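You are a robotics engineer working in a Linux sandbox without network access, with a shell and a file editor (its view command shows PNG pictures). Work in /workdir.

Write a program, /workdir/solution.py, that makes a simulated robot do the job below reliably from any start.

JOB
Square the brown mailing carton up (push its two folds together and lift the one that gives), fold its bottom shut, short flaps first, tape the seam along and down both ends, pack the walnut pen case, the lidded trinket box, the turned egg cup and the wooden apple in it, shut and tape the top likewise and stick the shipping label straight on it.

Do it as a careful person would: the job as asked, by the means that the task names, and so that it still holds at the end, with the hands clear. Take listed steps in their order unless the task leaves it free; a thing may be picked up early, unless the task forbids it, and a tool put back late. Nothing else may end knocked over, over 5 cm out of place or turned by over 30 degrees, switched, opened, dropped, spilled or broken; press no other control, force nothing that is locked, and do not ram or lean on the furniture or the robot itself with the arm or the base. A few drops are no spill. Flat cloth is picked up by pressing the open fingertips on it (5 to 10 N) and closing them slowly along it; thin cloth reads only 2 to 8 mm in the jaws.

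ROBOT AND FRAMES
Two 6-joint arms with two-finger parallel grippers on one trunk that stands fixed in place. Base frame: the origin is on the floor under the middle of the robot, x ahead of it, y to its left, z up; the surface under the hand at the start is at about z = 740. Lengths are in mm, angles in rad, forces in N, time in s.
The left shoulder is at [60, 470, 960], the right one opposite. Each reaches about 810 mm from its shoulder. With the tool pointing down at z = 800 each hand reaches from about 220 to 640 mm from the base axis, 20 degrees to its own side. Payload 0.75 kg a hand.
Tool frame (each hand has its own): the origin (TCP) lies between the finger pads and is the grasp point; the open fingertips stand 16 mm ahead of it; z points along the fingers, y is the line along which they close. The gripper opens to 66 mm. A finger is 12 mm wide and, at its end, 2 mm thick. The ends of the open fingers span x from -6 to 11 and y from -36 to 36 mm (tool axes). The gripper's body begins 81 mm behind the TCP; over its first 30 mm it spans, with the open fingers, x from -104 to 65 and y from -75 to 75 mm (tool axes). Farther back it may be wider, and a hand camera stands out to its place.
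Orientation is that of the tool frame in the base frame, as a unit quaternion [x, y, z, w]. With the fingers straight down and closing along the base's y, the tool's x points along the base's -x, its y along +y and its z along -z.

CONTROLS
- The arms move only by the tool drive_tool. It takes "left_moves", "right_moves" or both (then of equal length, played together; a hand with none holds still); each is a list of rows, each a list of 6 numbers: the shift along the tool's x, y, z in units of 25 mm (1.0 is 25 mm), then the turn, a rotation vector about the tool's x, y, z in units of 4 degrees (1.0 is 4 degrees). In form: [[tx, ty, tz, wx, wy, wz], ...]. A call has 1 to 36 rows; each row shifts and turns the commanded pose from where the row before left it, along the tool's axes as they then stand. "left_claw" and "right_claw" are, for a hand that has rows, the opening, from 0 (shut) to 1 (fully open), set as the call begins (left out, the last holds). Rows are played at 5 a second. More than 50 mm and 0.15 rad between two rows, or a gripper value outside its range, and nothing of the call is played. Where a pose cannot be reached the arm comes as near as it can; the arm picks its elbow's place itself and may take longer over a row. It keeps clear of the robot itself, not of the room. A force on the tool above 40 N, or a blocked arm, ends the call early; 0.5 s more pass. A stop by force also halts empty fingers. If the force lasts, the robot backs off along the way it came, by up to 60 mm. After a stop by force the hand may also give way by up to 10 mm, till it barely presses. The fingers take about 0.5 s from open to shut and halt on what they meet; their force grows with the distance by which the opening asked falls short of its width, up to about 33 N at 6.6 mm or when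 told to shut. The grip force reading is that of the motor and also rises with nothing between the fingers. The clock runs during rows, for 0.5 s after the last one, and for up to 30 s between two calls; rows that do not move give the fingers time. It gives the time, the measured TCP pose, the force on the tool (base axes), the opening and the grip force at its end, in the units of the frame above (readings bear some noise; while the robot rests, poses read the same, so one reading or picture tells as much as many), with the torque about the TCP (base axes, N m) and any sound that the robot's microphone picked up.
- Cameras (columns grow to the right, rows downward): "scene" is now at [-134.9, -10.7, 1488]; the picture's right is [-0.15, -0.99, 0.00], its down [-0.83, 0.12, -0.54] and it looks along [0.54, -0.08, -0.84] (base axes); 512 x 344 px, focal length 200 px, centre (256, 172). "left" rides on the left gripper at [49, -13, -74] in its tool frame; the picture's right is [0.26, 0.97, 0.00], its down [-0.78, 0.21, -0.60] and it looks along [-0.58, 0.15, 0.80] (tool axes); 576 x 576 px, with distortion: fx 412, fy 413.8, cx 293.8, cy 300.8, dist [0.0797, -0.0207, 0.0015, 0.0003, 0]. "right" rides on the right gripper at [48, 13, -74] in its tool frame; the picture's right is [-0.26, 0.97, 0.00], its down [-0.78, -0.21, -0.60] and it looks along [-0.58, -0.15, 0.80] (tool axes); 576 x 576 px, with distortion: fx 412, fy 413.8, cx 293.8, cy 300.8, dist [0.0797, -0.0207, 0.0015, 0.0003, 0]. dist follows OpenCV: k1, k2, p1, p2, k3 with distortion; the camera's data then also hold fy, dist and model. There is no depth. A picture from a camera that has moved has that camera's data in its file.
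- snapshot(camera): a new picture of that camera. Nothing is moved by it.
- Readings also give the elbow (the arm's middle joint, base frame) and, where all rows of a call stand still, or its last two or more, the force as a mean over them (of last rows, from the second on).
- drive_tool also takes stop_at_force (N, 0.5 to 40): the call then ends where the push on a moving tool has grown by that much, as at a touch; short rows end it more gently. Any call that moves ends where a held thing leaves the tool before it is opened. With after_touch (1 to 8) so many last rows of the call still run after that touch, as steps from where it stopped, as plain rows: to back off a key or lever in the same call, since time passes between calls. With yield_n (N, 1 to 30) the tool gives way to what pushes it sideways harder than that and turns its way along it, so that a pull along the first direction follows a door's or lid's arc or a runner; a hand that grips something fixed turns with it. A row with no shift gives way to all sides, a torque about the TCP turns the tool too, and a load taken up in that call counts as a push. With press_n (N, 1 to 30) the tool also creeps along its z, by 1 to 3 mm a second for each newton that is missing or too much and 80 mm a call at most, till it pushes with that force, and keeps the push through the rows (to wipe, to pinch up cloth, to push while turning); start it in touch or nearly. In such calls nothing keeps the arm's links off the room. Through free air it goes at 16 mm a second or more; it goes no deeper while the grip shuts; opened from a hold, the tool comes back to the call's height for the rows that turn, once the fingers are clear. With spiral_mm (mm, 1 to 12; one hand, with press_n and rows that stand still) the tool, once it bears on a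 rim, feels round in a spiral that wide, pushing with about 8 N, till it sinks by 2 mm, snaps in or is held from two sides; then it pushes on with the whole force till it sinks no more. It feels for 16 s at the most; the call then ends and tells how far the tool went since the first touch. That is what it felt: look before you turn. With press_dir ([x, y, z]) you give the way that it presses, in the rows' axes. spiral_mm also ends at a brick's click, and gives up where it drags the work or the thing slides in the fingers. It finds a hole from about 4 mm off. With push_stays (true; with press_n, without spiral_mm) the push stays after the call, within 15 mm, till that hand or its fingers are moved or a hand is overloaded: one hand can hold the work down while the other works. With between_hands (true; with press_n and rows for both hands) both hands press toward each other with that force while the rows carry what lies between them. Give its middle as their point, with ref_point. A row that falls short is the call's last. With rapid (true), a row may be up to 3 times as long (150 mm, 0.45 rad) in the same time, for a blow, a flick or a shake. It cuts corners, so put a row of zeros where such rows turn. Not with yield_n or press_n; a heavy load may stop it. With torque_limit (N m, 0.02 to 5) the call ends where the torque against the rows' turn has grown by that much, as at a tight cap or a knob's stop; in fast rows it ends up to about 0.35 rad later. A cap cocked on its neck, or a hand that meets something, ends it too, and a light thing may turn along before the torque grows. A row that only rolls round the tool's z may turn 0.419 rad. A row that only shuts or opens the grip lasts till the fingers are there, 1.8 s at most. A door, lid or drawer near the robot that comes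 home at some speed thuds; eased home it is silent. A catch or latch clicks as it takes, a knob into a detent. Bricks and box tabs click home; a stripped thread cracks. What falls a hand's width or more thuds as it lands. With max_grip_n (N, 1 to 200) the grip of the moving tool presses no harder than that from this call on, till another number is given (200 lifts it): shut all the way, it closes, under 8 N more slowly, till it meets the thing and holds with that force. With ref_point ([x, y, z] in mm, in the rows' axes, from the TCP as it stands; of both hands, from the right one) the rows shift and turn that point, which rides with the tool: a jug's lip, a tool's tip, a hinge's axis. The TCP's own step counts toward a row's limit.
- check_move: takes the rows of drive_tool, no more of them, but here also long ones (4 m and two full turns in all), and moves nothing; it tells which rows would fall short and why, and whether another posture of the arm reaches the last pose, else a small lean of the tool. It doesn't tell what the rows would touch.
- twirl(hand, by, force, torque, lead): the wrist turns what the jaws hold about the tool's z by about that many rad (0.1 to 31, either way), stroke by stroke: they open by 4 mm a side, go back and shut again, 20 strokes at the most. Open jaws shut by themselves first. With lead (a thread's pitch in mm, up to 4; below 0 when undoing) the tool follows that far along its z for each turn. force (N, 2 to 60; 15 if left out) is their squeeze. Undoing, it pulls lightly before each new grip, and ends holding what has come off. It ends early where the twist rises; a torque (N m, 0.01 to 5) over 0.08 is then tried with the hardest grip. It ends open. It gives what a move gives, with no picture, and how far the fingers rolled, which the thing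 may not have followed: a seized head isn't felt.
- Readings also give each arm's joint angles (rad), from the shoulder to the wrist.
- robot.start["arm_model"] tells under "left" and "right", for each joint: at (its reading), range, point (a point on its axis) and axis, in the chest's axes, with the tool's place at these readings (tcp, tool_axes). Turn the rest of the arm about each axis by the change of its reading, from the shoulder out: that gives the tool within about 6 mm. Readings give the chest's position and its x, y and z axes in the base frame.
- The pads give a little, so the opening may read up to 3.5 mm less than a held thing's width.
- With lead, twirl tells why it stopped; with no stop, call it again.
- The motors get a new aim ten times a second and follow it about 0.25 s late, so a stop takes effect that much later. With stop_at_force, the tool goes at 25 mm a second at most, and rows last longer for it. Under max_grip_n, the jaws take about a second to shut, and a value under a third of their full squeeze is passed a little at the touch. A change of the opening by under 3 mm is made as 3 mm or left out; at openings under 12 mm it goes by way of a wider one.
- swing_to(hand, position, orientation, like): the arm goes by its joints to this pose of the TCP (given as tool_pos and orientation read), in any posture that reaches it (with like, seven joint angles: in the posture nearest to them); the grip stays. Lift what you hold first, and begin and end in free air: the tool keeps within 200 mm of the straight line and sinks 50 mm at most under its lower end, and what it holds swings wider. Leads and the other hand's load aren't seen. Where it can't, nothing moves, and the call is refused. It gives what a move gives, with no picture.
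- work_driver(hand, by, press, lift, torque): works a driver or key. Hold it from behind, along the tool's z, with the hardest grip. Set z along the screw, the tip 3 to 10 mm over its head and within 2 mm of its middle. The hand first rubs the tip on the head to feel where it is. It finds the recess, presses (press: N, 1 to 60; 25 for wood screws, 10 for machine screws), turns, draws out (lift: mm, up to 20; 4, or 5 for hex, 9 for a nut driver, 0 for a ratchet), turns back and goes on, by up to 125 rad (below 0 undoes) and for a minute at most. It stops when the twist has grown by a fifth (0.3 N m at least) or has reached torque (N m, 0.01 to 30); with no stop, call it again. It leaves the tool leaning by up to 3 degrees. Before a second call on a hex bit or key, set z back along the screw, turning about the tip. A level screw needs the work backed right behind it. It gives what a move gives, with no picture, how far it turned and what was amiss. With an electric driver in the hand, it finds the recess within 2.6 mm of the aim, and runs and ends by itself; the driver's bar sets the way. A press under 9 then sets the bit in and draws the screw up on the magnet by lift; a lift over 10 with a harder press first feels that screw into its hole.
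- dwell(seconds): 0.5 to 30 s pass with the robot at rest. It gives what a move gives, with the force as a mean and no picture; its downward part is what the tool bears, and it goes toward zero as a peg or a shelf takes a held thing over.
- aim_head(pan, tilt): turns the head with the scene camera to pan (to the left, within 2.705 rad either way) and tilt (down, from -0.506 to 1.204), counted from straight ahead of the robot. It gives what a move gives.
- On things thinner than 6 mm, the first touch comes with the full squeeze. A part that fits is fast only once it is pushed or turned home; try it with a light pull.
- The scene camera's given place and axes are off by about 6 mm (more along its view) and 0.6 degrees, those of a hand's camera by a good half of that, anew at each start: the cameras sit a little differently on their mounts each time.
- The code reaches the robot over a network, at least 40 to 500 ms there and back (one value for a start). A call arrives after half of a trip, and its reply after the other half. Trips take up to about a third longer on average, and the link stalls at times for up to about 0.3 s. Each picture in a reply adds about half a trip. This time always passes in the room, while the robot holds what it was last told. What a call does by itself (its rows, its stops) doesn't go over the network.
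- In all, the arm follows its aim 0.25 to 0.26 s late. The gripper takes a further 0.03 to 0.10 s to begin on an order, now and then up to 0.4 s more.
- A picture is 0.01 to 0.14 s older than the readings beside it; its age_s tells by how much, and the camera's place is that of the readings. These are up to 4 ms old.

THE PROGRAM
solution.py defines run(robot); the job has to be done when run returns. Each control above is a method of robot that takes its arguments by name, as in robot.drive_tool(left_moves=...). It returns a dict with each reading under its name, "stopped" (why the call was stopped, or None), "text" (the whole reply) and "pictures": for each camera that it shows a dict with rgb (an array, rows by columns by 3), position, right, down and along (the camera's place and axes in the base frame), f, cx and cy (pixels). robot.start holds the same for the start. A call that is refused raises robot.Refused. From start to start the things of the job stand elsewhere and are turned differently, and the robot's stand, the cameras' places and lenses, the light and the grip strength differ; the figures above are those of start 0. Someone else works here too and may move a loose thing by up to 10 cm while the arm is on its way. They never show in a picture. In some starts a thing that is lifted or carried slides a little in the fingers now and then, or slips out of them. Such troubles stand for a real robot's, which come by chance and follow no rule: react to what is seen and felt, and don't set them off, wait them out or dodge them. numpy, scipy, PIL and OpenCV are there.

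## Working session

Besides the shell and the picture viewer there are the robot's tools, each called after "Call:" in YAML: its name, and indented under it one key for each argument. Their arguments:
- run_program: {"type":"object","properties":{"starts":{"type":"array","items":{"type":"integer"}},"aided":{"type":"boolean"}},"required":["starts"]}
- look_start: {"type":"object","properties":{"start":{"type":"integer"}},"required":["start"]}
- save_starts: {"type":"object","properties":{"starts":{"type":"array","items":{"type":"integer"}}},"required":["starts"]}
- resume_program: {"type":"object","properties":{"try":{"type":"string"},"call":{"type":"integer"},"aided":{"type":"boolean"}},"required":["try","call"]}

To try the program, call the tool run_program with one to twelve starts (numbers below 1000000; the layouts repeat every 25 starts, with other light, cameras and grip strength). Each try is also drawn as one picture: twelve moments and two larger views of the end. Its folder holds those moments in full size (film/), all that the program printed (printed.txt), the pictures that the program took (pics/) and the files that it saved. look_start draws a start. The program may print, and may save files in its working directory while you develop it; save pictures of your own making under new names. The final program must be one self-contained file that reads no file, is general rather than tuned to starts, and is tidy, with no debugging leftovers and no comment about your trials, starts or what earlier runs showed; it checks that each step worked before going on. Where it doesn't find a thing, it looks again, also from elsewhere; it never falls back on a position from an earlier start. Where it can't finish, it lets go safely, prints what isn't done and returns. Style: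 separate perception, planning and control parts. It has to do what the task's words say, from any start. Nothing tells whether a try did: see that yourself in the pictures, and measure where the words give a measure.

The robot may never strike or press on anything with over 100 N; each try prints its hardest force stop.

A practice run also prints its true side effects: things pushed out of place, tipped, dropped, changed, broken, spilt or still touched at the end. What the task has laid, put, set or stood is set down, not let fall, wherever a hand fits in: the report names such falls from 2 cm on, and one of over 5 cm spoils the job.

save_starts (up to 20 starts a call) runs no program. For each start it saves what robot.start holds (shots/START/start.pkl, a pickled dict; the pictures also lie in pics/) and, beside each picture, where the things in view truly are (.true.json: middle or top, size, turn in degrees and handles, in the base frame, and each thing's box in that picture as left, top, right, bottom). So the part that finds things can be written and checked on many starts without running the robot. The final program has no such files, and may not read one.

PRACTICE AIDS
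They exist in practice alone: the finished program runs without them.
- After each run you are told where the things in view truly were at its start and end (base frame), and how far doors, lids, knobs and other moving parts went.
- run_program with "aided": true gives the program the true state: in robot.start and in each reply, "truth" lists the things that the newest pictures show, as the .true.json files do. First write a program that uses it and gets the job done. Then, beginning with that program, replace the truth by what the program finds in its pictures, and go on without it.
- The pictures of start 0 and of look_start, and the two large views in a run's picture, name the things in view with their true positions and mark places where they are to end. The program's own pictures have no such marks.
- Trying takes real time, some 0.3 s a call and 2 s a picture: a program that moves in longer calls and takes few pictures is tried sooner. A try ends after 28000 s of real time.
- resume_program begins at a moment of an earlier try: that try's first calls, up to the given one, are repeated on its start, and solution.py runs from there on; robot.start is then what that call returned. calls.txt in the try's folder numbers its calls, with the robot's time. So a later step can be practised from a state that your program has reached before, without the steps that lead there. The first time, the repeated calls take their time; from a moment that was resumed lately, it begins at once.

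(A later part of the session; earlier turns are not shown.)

```bash
cd /workdir && cat src/64_carton.py src/66_taping.py
```

```text
# ======================================================================================
# The job: working on the carton
# ======================================================================================


def slide(cell, goal):
    """Turns the flat carton as goal is turned, or else shifts it there, with two fingertips on it."""
    body = cell.body
    cell.park()
    start = cell.track(slack=24).place
    by = wrap(goal.yaw - start.yaw)
    goal = swung(start, by) if abs(by) > 5 * DEG else Pose(goal.p, start.R)
    way = cell.planner().sliding(start, goal)
    hand = cell.begin(way)
    body.move({hand: way[1]}, 40)
    body.bear_down(hand, 10)
    body.trace({hand: way[2]}, 14, (14, 9), extra=2, press=hand.push)
    body.press({hand: -2 * Z})
    body.move({hand: way[2].backed(60)}, 60, pushes={hand: 0 * Z})
    cell.carton = lying_carton(goal, FLAT_LEAN)


def track_lean(cell):
    """Tracks the lying carton, however far it is opened, and returns its lean in degrees."""
    cell.park()
    shapes = [lying_carton(cell.carton.place, lean * DEG) for lean in (2, 15, 30, 45, 60, 75, 90, 105)]
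    return cell.track(slack=30, shapes=shapes).lean / DEG


def open_out(cell, force):
    """Pushes the carton's folds together with force and lifts the right one till the short walls
    stand at 78 degrees. Returns with both hands on it."""
    body, left, right = cell.body, cell.left, cell.right
    for look in (True, False):
        place, first = cell.carton.place, min(cell.carton.lean / DEG, 77)
        stop, lift = cell.planner().squaring(cell.carton.place, cell.carton.lean / DEG)
        cell.begin(stop)
        cell.begin(lift)
        if look:
            cell.track(left, right)
    along = place.R[:, 0]

    def raise_fold(leans, push, speed):
        leans = [lean for lean in leans if lean > first - 1]
        if leans:
            diagonal = unit(place.R @ (LONG * X + SHORT * ry(-leans[-1] * DEG)[:, 0]))
            body.move({left: [stop_pose(place, lean) for lean in leans], right: [fold_pose(place, lean) for lean in leans]},
                      speed, rows=4, pushes={left: max(push - 3, 0.8 * push) * along - 8 * Z, right: -push * diagonal})

    body.move({left: stop_pose(place, first, 8, 15), right: lift[1].shifted(14 * Z)})
    body.move({left: stop_pose(place, first, 8), right: lift[1].shifted(2 * Z)}, 40)
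    body.move({left: stop[1], right: lift[1].shifted(-5 * along)}, 20)
    body.settle(right, within=0.6)
    body.press({left: -8 * Z}, 4)
    for leans, push in (([2], 6), ([2], 13), ([7], 13)):
        raise_fold(leans, push, 20)
    before = right.pose.p
    for leans, push in (([7], force), ([10, 14], 16), ([18, 22, 26, 30], 8)):
        raise_fold(leans, push, 15)
    if first < 8 and not 8 < (before - right.pose.p) @ along < 45:
        raise_fold([22, 14, 7, 2], 8, 30)
        body.press({left: 0 * Z, right: 0 * Z}, 5)
        body.move({left: [stop_pose(place, first, 8), stop[0]], right: [lift[1], lift[0]]}, 60)
        return False
    raise_fold([35, 40, 45, 50], 5, 40)
    raise_fold([57, 64, 71, 78], 3, 40)
    return True


def overfold(cell, last):
    """Goes on from open_out: rolls the right fingers on top of the fold, folds the carton on to
    the lean last (degrees) and lets it spring back."""
    body, left, right, place = cell.body, cell.left, cell.right, cell.carton.place

    def inward(lean, force):
        return {right: -force * place.R @ ry(-lean * DEG)[:, 0]}

    def arc(start, end, count):
        return [fold_pose(place, lean, np.interp(lean, [107, 142], [55, 62])) for lean in np.linspace(start, end, count)]

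    body.move({right: [fold_pose(place, 76, over) for over in (-10, 10, 30, 50)]}, 100, pushes=inward(55, 4))
    body.move({right: arc(79, 79, 1)}, 20, rows=4, pushes=inward(76, 16))
    body.move({right: arc(81, 87, 3)}, 30, pushes=inward(84, 16))
    body.press({left: 0 * Z})
    body.move({left: [left.aim.shifted(10 * Z - 8 * place.R[:, 0]), left.aim.backed(170)]})
    body.move({right: arc(89, 95, 3)}, 40, pushes=inward(87, 12))
    body.move({right: arc(98, 106, 3)}, 40, pushes=inward(89, 4))
    body.move({right: arc(107, last, 7)}, 40, pushes={right: 0 * Z})
    body.wait(8)
    body.move({right: arc(last, 100, 6) + [fold_pose(place, lean, over).shifted(up * Z) for lean, over, up
                                           in ((90, 45, 4), (75, 35, 12), (70, 35, 70))]}, 40)
    cell.carton = lying_carton(place @ Pose([-20, 0, 0]), SQUARE)


def square_up(cell):
    """Opens the flat carton out and folds it so far over that it springs back to square."""
    lean, fold_to = track_lean(cell), 142
    for force in (24, 28, 32, 32):
        if lean < 85 and open_out(cell, force):
            overfold(cell, fold_to)
            lean = track_lean(cell)
            fold_to = min(fold_to + (91 - lean) * (lean > 60), 158)
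    if abs(lean - 90) > 10:
        raise Failed("the carton doesn't come square")


def stand_up(cell):
    """Stands the lying carton at the place of work, its near end up."""
    body, hand = cell.body, cell.right
    cell.park()
    way = cell.planner().standing_up(cell.track())
    cell.begin(way)
    body.move({hand: way[1:3]}, 80)
    body.settle(hand)
    body.claw(0, hand)
    if not 0.5 < hand.gap < 9:
        raise Failed("the fingers missed the carton's wall")
    body.move({hand: way[3]}, 60)
    body.move({hand: way[4:-3]})
    body.move({hand: way[-3].shifted(2 * Z)}, 40)
    body.settle(hand)
    body.claw(44, hand)
    cell.carton = way.detail
    body.move({hand: way[-2:]}, 80)
    cell.park()
    cell.track()


def tip_over(cell):
    """Lays the standing carton on its side, its open end toward the robot."""
    body = cell.body
    cell.park()
    ways = {cell.begin(way): way for way in cell.planner().tipping(cell.track())}

    def squeeze(index):
        return {hand: -7 * way.detail[index] for hand, way in ways.items()}

    body.move({hand: way[1].shifted(5 * way.detail[0]) for hand, way in ways.items()}, 60)
    body.settle(*ways)
    body.move({hand: way[1] for hand, way in ways.items()}, 20, rows=8, pushes=squeeze(0))
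    body.move({hand: way[2] for hand, way in ways.items()}, 50)
    body.move({hand: way[3:-2] for hand, way in ways.items()}, 70, pushes=squeeze(-1))
    body.move({hand: way[-2] for hand, way in ways.items()}, 30)
    body.move({hand: way[-2].shifted(3 * way.detail[-1]) for hand, way in ways.items()}, 20, rows=6,
              pushes=dict.fromkeys(ways, 0 * Z))
    cell.carton = cell.carton.placed(TIPPED).over().resting()
    body.move({hand: way[-1] for hand, way in ways.items()}, 60)
    cell.park()
    cell.track()


def spread_flaps(cell):
    """Bends both long flaps out, so that the gripper fits into the carton."""
    body = cell.body
    cell.park()
    ways = {cell.begin(way): way for way in cell.planner().spreading(cell.track(flaps=[0, 2]))}
    body.move({hand: way[1] for hand, way in ways.items()}, 60)
    body.settle(*ways)
    body.trace({hand: way[2:] for hand, way in ways.items()}, most=(6, 10))
    body.move({hand: [way[8], way[6], way[5], way[5].shifted(50 * Z)] for hand, way in ways.items()}, 60,
              pushes=dict.fromkeys(ways, 0 * Z))
    cell.carton = cell.carton.folded(SPREAD)
    cell.park()
    if cell.track(flaps=[0, 2]).flaps[0, ::2].max() > -45 * DEG:
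        raise Failed("the flaps don't stay spread")


def raise_flaps(cell):
    """Brings the spread flaps upright again."""
    body = cell.body
    cell.park()
    ways = {cell.begin(way): way for way in cell.planner().raising(cell.track(flaps=[0, 2]))}
    body.move({hand: way[1] for hand, way in ways.items()}, 60)
    body.settle(*ways)
    body.claw(0, *ways)
    if not all(0.5 < hand.gap < 9 for hand in ways):
        raise Failed("the fingers missed a flap")
    body.trace({hand: way[2:] for hand, way in ways.items()}, most=(6, 8))
    body.move({hand: way[-3] for hand, way in ways.items()}, 60, pushes=dict.fromkeys(ways, 0 * Z))
    body.claw(30, *ways)
    body.move({hand: hand.aim.backed(60) for hand in ways})
    cell.carton = cell.carton.folded(np.array([-9, 0, -9, 0]))
    cell.park()
    if cell.track(flaps=[0, 2]).flaps[0, ::2].min() < -28 * DEG:
        raise Failed("the flaps don't stay up")


def fold_flaps(cell):
    """Folds the short flaps in, and the long ones so far over them that they keep them down."""
    body, left, right = cell.body, cell.left, cell.right
    cell.park()
    carton = cell.track(flaps=[0, 2])
    shut, spread = cell.planner().folding_short(carton)
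    cell.begin(spread)
    cell.begin(shut)
    body.trace({left: shut.poses, right: spread.poses})
    body.trace({right: [tip_at(carton.pose([0, -22, z]), spread[-1].R) for z in (47, 34)]}, 5)
    body.move({left: [left.aim.backed(25), left.aim.backed(100)]}, pushes={left: 0 * Z})
    cell.carton.flaps[0, 1::2] = 98 * DEG

    pinch = cell.planner().pinching_long(cell.track())
    cell.begin(pinch)
    body.move({left: pinch[1]}, 60)
    body.settle(left)
    body.claw(0, left)
    if not 0.5 < left.gap < 9:
        raise Failed("the fingers missed the long flap")
    body.trace({left: pinch[2:-2]}, most=(6, 8))
    body.move({right: right.aim.shifted(110 * Z)}, pushes={right: 0 * Z})
    cell.carton.flaps[0, 1:] = np.array([88, 62, 88]) * DEG

    push = cell.planner().pushing_long(cell.track())
    cell.begin(push)
    body.trace({right: push[1:], left: [left.aim] * len(push[1:])}, 8, (12, 9))
    body.move({left: pinch[-2]}, 60, pushes={left: 0 * Z})
    body.claw(16, left)
    body.move({left: pinch[-1]}, 60)
    body.move({right: push[-2:3:-1] + [push[4].backed(110)]}, pushes={right: 0 * Z})
    cell.carton = cell.carton.folded(np.array([50, 88, 38, 88]))
    cell.park(right)

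    press = cell.planner().pressing_long(cell.track())
    cell.begin(press)
    body.trace({left: press[1:]}, 9, (8, 10))
    body.move({left: press[-2:1:-1] + [press[2].backed(50)]}, pushes={left: 0 * Z})
    cell.carton = cell.carton.folded(np.array([50, 88, 48, 88]))


def hold_shut(cell):
    """Presses both long flaps down with the left hand, and leaves it there."""
    body, hand = cell.body, cell.left
    way = cell.planner().holding_shut(cell.track())
    cell.begin(way)
    body.move({hand: way[1]}, 50)
    body.trace({hand: way[2:]}, 7, (6, 16), extra=2, gaps={hand: [66, 50, 38, 34]})
    if (hand.pose.p - way[-1].p)[2] > 7:
        raise Failed("the flaps don't go down")
    cell.carton = Carton(cell.carton.pose, SQUARE, cell.carton.flaps).folded(90)


# ======================================================================================
# The job: tape and label
# ======================================================================================


def run_tape(cell):
    """With the gun in the right hand and the left on the flaps: tapes up the far wall, along the
    seam and down the near wall, and cuts the tape there."""
    body, left, right = cell.body, cell.left, cell.right
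    cell.begin(cell.planner().taping(cell.carton))
    body.settle(right, within=2.5)
    carton = cell.track()
    cell.has_slid(right, 3)
    grip = right.held[1].inverse()
    if np.linalg.norm(grip(FINGERTIP * Z) - GUN_GRIP(FINGERTIP * Z)) > 10 or grip.apart(GUN_GRIP)[1] > 32 * DEG:
        raise Failed("the tape gun has slid in the fingers")
    way = cell.planner().taping(carton, grip)
    ahead, across = -carton.pose.R[:, 0], carton.pose.R[:, 1]
    out, top, rise = END + ROLLER_RADIUS, LID + ROLLER_RADIUS, way.detail
    right.point = right.held[1](ROLLER)

    def roller():
        return carton.pose.inverse()(right.pose(right.point))

    def tool(*stage):
        return roller_pose(carton, *stage) @ grip

    def roll(stages, press=None):
        for stage in stages:
            right.lean_in(12, 12, press)
            body.move({right: tool(*stage)}, 60, rows=2)

    body.sounds = ""
    for force in (4.5, 6, 7.5):
        roll([(out + 10, -6, 125), (out + 6, -6, 138), (out + 4, -6, 138)])
        roll([(out, -6, 138)] * 2, force * ahead)
        if roller()[0] < out - 13:
            raise Failed("the roller doesn't meet the carton")
        roll([(out, z, 138) for z in (4, 14, 25)], force * ahead)
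        if "rip" in body.sounds:
            break
        body.move({right: tool(out + 12, 25, 138)}, 40, rows=3, pushes={right: 0 * Z})
    else:
        raise Failed("the tape doesn't catch")
    roll([(out, 38, 128), (out, 48, 120)], 3.5 * ahead)
    sideways = right.push @ across * across
    for k in range(10):
        body.move({right: tool(114, 56 + 2 * k, 115)}, 40, rows=2,
                  pushes={right: (3.5 + 0.4 * k) * ahead + sideways + 2 * Z})
        if roller()[0] < 98:
            break
    else:
        raise Failed("the roller doesn't get over the edge")
    body.move({right: tool(roller()[0], top, 105)}, rows=2, pushes={right: sideways - 4 * Z})
    roll([(85, top, 95), (85, top, 90)], -8 * Z)
    body.press({right: sideways - 8 * Z}, 2)

    body.move({left: left.aim.shifted(30 * Z)}, 40, pushes={left: 0 * Z})
    aside = cell.planner().holding_aside(carton)
    cell.begin(aside)
    body.move({left: aside[1]}, 40)
    body.press({left: -18 * Z}, 4)

    roll([(85, top, 70)] + [(x, top, 50) for x in (85, 65, 35, 0, -35, -65, -90)] + [(-100, top, 40)], -5 * Z)
    right.push[2] = 0
    roll([(-112, 59, rise + 12), (-out - 1, 53, rise + 5)])
    for _ in range(5):
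        if roller()[0] > 4 - out:
            roll([(-out - 3, 52, rise + 5)])
    roll([(-out - 1, 40, rise)])
    roll([(-out, z, rise) for z in (32, 20, 6, -4)], -3.5 * ahead)
    for angle in (38, 46, 55, 62, 68):
        if "snap" not in body.sounds:
            roll([(-out, -4, angle)], -3.5 * ahead)
    body.move({right: way[-1]}, 30, pushes={right: 0 * Z})
    right.point = np.zeros(3)
    body.move({right: way[-1].shifted(60 * Z)}, 50)
    body.press({left: 0 * Z}, 2)
    body.move({left: left.aim.backed(90)})


def check_tape(cell):
    """Looks at the seam and at both ends."""
    cell.park()
    carton = cell.track()
    for end, hand in ((-1, cell.left), (1, cell.right)):
        outward, across = end * carton.pose.R[:, 0], carton.pose.R[:, 1]
        directions = [outward + up * Z + side * across for up in (1.0, 1.5) for side in (0, -0.4, 0.4)]
        cell.begin(cell.planner().viewing([hand.arm], carton.pose([end * (END - 15), 0, LID]), 280, directions,
                                          cell.carton_blocks()))
        view = cell.eyes.view(hand)
        cell.park(hand)
        for points in ([[end * x, 0, LID] for x in range(5, 100, 10)], [[end * END, 0, z] for z in range(24, 46, 4)]):
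            share = taped_share(view, carton, points)
            if share is not None and share < 0.5:
                raise Failed("the tape isn't on all of the seam")


def stick_label(cell):
    """Takes the label off its feeder, lays it along the seam and presses it on."""
    body = cell.body
    cell.park()
    cell.track()
    cell.seek(["label"])
    hand, (take, lay, press) = cell.approach(
        "label", lambda: cell.planner(["label"]).labelling(cell.things["label"], cell.carton))
    body.settle(hand)
    body.move({hand: take[1]}, 40)
    body.settle(hand)
    body.claw(0, hand)
    body.move({hand: take[2]}, 20)
    body.move({hand: take[3]}, 40)
    cell.go(hand, lay.start)
    body.settle(hand)
    body.move({hand: lay[1:-1]}, 20)
    body.settle(hand)

    presser, goal = cell.begin(press), lay.detail
    for x in (38, 10, -15, -40):
        spot = press[1].shifted(goal.R @ [x - 38, 0, 0])
        body.move({presser: spot.shifted(24 * Z)}, 60)
        body.move({presser: spot.shifted(2 * Z)}, 30)
        body.bear_down(presser, 5)
        if x == 38:
            body.claw(lay.gap, hand)
            body.move({hand: hand.aim.shifted(goal.R @ [-25, 0, 2])}, 15)
            body.move({hand: hand.aim.backed(70)})
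            cell.park(hand)
        body.move({presser: spot.shifted(24 * Z)}, 30, pushes={presser: 0 * Z})
    body.move({presser: presser.aim.backed(80)})
    cell.park()
```

```bash
cd /workdir && cat ex/dev.py tools/go.sh tools/lg.sh tools/mv.sh && tools/go.sh "tries=1" && wc -l solution.py
```

```text
# ---------------------------------------------------------------- development harness
import pickle, os, sys, json, time, glob, traceback
np.set_printoptions(precision=1, suppress=True, linewidth=220)
DEV = dict(src=None, call=0, stop=None, last=None, quiet=False)
class _P(pickle.Pickler):
    def persistent_id(s, o):
        if isinstance(o, Tap): return 'TAP'
        return o.__name__ if isinstance(o, type) and globals().get(o.__name__) is o else None
class _U(pickle.Unpickler):
    def persistent_load(s, n): return globals()[n]
def dump(o, path):
    with open(path, 'wb') as f: _P(f).dump(o)
def undump(path): return _U(open(path, 'rb')).load()
def rundir(k):
    a, _, b = str(k).partition('_'); return glob.glob('/workdir/runs/%03d_start%s' % (int(a), b or '*'))[0]
def chain(k):
    """[(folder, first own call, last call used)] from the oldest on"""
    out, upto = [], 10 ** 9
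    while k is not None:
        d = rundir(k); m = json.load(open(d + '/parent.json')); out.insert(0, (d, m['call'], upto)); k, upto = m['src'], min(upto, m['call'])
    return out
def records(k):
    R = {}
    for d, a, b in chain(k):
        with open(d + '/rec.pkl', 'rb') as f:
            while True:
                try: r = pickle.load(f)
                except Exception: break
                if r[0] <= b: R[r[0]] = r[1:]
    return R
def packed(rep):
    rep = dict(rep)
    if rep.get('pictures'): rep['pictures'] = {k: dict(p, rgb=cv2.imencode('.png', np.asarray(p['rgb']), [cv2.IMWRITE_PNG_COMPRESSION, 1])[1]) for k, p in rep['pictures'].items()}
    return rep
def unpacked(rep):
    rep = dict(rep)
    if rep.get('pictures'): rep['pictures'] = {k: dict(p, rgb=cv2.imdecode(p['rgb'], 1)) for k, p in rep['pictures'].items()}
    return rep
class Ended(BaseException): pass
LOGF = None
def log(*a):
    global LOGF
    if DEV['quiet']: return
    LOGF = LOGF or open('log.txt', 'w')
    print(TAP.n, *a, file=LOGF, flush=True)
class Tap:
    def __init__(s, robot, rec):
        s.r, s.rec, s.n, s.T, s.t, s.W = robot, rec, 0, {}, 0, Pose(); s.Refused = robot.Refused
        s.start = unpacked(rec[0][2]) if rec else robot.start; s.f = open('rec.pkl', 'wb'); s.note(s.start); s.warned = 0
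        if not rec: pickle.dump((0, 'start', {}, packed(s.start)), s.f)
    def note(s, rep):
        s.t = rep.get('time', s.t)
        for t in rep.get('truth') or []: s.T[t['name'].replace('brown mailing carton', 'c').strip()] = dict(t, n=s.n)
    def __getattr__(s, k):
        if k.startswith('__'): raise AttributeError(k)
        def f(**a):
            if s.n < DEV['call']:
                s.n += 1; name, args, rep = s.rec[s.n]
                same = name == k and set(args) == set(a) and all(np.shape(a[x]) == np.shape(args[x]) and (isinstance(a[x], str) or np.allclose(a[x], args[x], atol=.02)) for x in a)
                if not same:
                    print('REPLAY DIVERGES at', s.n, name, k); raise Ended
                if isinstance(rep, str): raise s.Refused(rep)
                rep = unpacked(rep)
            else:
                if DEV['stop'] and s.n >= DEV['stop']: raise Ended
                try: rep = getattr(s.r, k)(**a)
                except s.Refused as e:
                    s.n += DEV.get('refused_counts', 1); log('REFUSED', k, e); pickle.dump((s.n, k, a, str(e)), s.f); raise
                s.n += 1; pickle.dump((s.n, k, a, packed(rep)), s.f); s.f.flush()
            s.note(rep)
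            if rep.get('stopped'): log('STOP', rep['stopped'])
            elif k != 'snapshot':
                for l in rep.get('text', '').split('\n'):
                    if l and 'joints allow' not in l and not l.startswith(('time', 'left_', 'right_', 'chest', 'head pan')): log('TEXT', l[:160])
            else: log('snap', a['camera'], angles())
            return rep
        return f
def angles():
    return ' '.join('%s=%.0f' % (''.join(w[0] for w in k.split()[1:]), t['now']) for k, t in sorted(TAP.T.items()) if 'now' in t and k[:2] == 'c ' and t['n'] == TAP.n)
def where():
    f, out = sys._getframe(2), []
    while f and len(out) < 2:
        if f.f_code.co_name not in ('follow', 'move', 'press', 'w', 'travel', 'go', 'alone', '<listcomp>', '<dictcomp>', '<genexpr>', '<lambda>'): out.append('%s:%d' % (f.f_code.co_name, f.f_lineno))
        f = f.f_back
    return '<'.join(out)
def wrap_(cls, name, after):
    old = getattr(cls, name) if cls else globals()[name]
    def w(*a, **k):
        t = time.process_time()
        try: r = old(*a, **k)
        except Failed as e:
            after(e, time.process_time() - t, *a, **k); raise
        after(r, time.process_time() - t, *a, **k); return r
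    setattr(cls, name, w) if cls else globals().__setitem__(name, w)
def _follow(r, t, b, paths, *a, **k):
    log('t%.0f' % TAP.t, where(), *['| %s %s lag %s F %s push %s gap %.1f' % (h.name[0], h.pose(h.point), h.lag, np.round(h.force).astype(int), h.push, h.gap) for h in paths])
TRUE = {'tape gun': 'red tape gun', 'label': 'shipping label', 'trinket box': 'lidded trinket box', 'apple': 'wooden apple', 'pen case': 'walnut pen case', 'egg cup': 'turned egg cup'}
def _sight(r, t, c, name, view, *a, **k):
    T = TAP.T.get(TRUE[name]); P = c.things.get(name); e = ''
    if T and P and r is True:
        Q = TAP.W @ Pose(T['centre'], rz((T['yaw'] + 90 * (name == 'label')) * DEG)); s = THINGS[name].symmetry
        e = 'err %s %.1f age %d' % ((P.p - Q.p)[:2], wrap(P.yaw - Q.yaw, s) / DEG if s else 0, TAP.n - T['n'])
    log('SIGHT', name, view.hand, r, P and P.p[:2], P and round(P.yaw / DEG), e, '%.1fs' % t)
def carton_error(c):
    mine = np.array([b.pose.p for b in c.blocks()[::3]]); e = []
    for k in ('c', 'c right wall', 'c back wall', 'c left wall'):
        T = TAP.T.get(k)
        if T and T['n'] >= TAP.n - 3:
            d = mine - TAP.W(T['centre']); e.append(d[np.linalg.norm(d, axis=1).argmin()])
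    T = TAP.T.get('c')
    return 'err %s spread %.1f yaw %.1f' % (np.mean(e, 0), np.abs(e - np.mean(e, 0)).max(), wrap(c.pose.yaw - TAP.W.yaw - T['yaw'] * DEG, np.pi) / DEG) if e and T else ''
def _track(r, t, c, *h, **k):
    if isinstance(r, Failed): return log('TRACK FAILED', where())
    log('TRACK', where(), r.pose.p, 'yaw %.1f lean %.1f' % (r.pose.yaw / DEG, r.lean / DEG), np.round(r.flaps[0] / DEG), carton_error(r), '%.1fs' % t)
def _cal(r, t, c):
    if isinstance(r, Failed): return
    T = TAP.T.get('c')
    if T: TAP.W = c.carton.place @ on_table(*T['centre'][:2], T['yaw'] * DEG).inverse()
    log('CAL', c.carton.place.p, c.carton.pose.yaw / DEG, 'W', TAP.W([400, -150, 740]) - [400, -150, 740], TAP.W.yaw / DEG, c.eyes.head_error.p, c.table.tolist(), '%.1fs' % t)
    for h in c.body.hands.values(): log('CAL', h.name, h.arm.errors[:6] / DEG, h.arm.errors[6:9])
wrap_(Body, 'follow', _follow); wrap_(Cell, 'sight', _sight); wrap_(Cell, 'track', _track); wrap_(Cell, 'calibrate', _cal)
wrap_(None, 'calibrate', lambda r, t, *a: log('CALMISS', np.round(r[1], 1).tolist()))
wrap_(None, 'plan_workplace', lambda r, t, *a: log('WORKPLACE', r if isinstance(r, Failed) else ([(p.p[:2], round(p.yaw / DEG)) for p in r[0]], r[2]), '%.1fs' % t))
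wrap_(Planner, 'way', lambda r, t, p, what, *a, **k: where().count('ways:') or not what or log('WAY', what, r if isinstance(r, Failed) else 'room %.0f cost %.0f %s' % (r.room, r.cost, r.arm.name)))
wrap_(Planner, 'moving', lambda r, t, *a, **k: log('MOVING', r and [(w.arm.name, round(w.room), w.detail.p[:2], round(np.arccos(-w[1].R[2, 2]) / DEG)) for w in r], '%.1fs' % t))
wrap_(None, 'fit_held', lambda r, t, v, l, tool, held, *a: log('HELD', r and (r.p - held.p, turn_vector(r.R @ held.R.T) / DEG), '%.1fs' % t))
_print = print
def print(*a, **k):
    _print(*a, **k)
    if 'file' not in k and 'TAP' in globals():
        log('PRINT', *a)
        if sys.exc_info()[0]: log('  at', ' > '.join('%s:%d' % (f.name, f.lineno) for f in traceback.extract_tb(sys.exc_info()[2]) if f.name != 'w'))
def run(robot):
    global TAP, JOB
    rec = records(DEV['src']) if DEV['src'] else None
    json.dump(dict(src=DEV['src'], call=DEV['call']), open('parent.json', 'w'))
    TAP = Tap(robot, rec); first = 0
    cks = sorted((int(f.split('_')[-1][:-4]), f) for d, a, b in (chain(DEV['src']) if rec else []) for f in glob.glob(d + '/ck_*.pkl') if a <= int(f.split('_')[-1][:-4]) <= min(b, DEV.get('frm', DEV['call'])))
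    if cks:
        TAP.n = cks[-1][0]; what, JOB, TAP.T, TAP.W, TAP.t = undump(cks[-1][1]); first = [w for w, _ in JOB.steps()].index(what)
        new = Job(TAP)
        for get in (lambda j: j, lambda j: j.cell, lambda j: j.cell.body, lambda j: j.cell.left, lambda j: j.cell.right, lambda j: j.cell.eyes):
            for k, v in vars(get(new)).items(): vars(get(JOB)).setdefault(k, v)
    else: JOB = Job(TAP)
    steps = JOB.steps()
    try:
        for i in range(first, len(steps)):
            what, step = steps[i]
            if TAP.n >= DEV['call']: dump((what, JOB, TAP.T, TAP.W, TAP.t), 'ck_%02d_%04d.pkl' % (i, TAP.n))
            log('STEP', i, what, 't%.0f' % TAP.t)
            if not JOB.do(what, step):
                print('Not done from', what, 'call', TAP.n); return
            if what == DEV['last']: break
    except Ended: pass
    print('ended at call', TAP.n)
_recover = Job.recover
def recover(job, *a):
    DEV['tries'] = DEV.get('tries', 0) - 1
    print('failed at call', TAP.n)
    if DEV['tries'] < 0: raise Ended
    return _recover(job, *a)
Job.recover = recover
#!/bin/sh
# tools/go.sh "python for DEV" : builds solution.py with the harness
cd /workdir; cat src/*.py ex/dev.py > solution.py; echo "DEV.update($1)" >> solution.py; [ -n "$2" ] && cat $2 >> solution.py; python3 -m py_compile solution.py
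#!/bin/sh
# lg.sh run_start from to [all]: log lines between two calls
awk -v a=$2 -v b=$3 '$1>=a && $1<=b' /workdir/runs/$(echo $1 | sed 's/_/_start/')*/log.txt | { if [ -z "$4" ]; then grep -v '^[0-9]* t[0-9]' | grep -v '^[0-9]* snap \(left\|right\)' | grep -v 'SIGHT .* None True'; else grep -- "$4"; fi; } | sed 's/array//g; s/  */ /g' | cut -c1-${W:-200}
#!/bin/sh
# mv.sh run_start from to: all log lines, compact
awk -v a=$2 -v b=$3 '$1>=a && $1<=b' /workdir/runs/$(echo $1 | sed 's/_/_start/')*/log.txt | grep -v '^[0-9]* snap \(left\|right\)' | sed -E 's/<[a-z_]+:[0-9]+//; s/ t[0-9]+ / /; s/array//g; s/ +/ /g; s/\[ /[/g; s/ \]/]/g; s/ push \[-?0. -?0. -?0.\]//g; s/(-?[0-9]+)\.[0-9]?/\1/g; s/ \|/|/g' | cut -c1-${W:-190}
2956 solution.py
```

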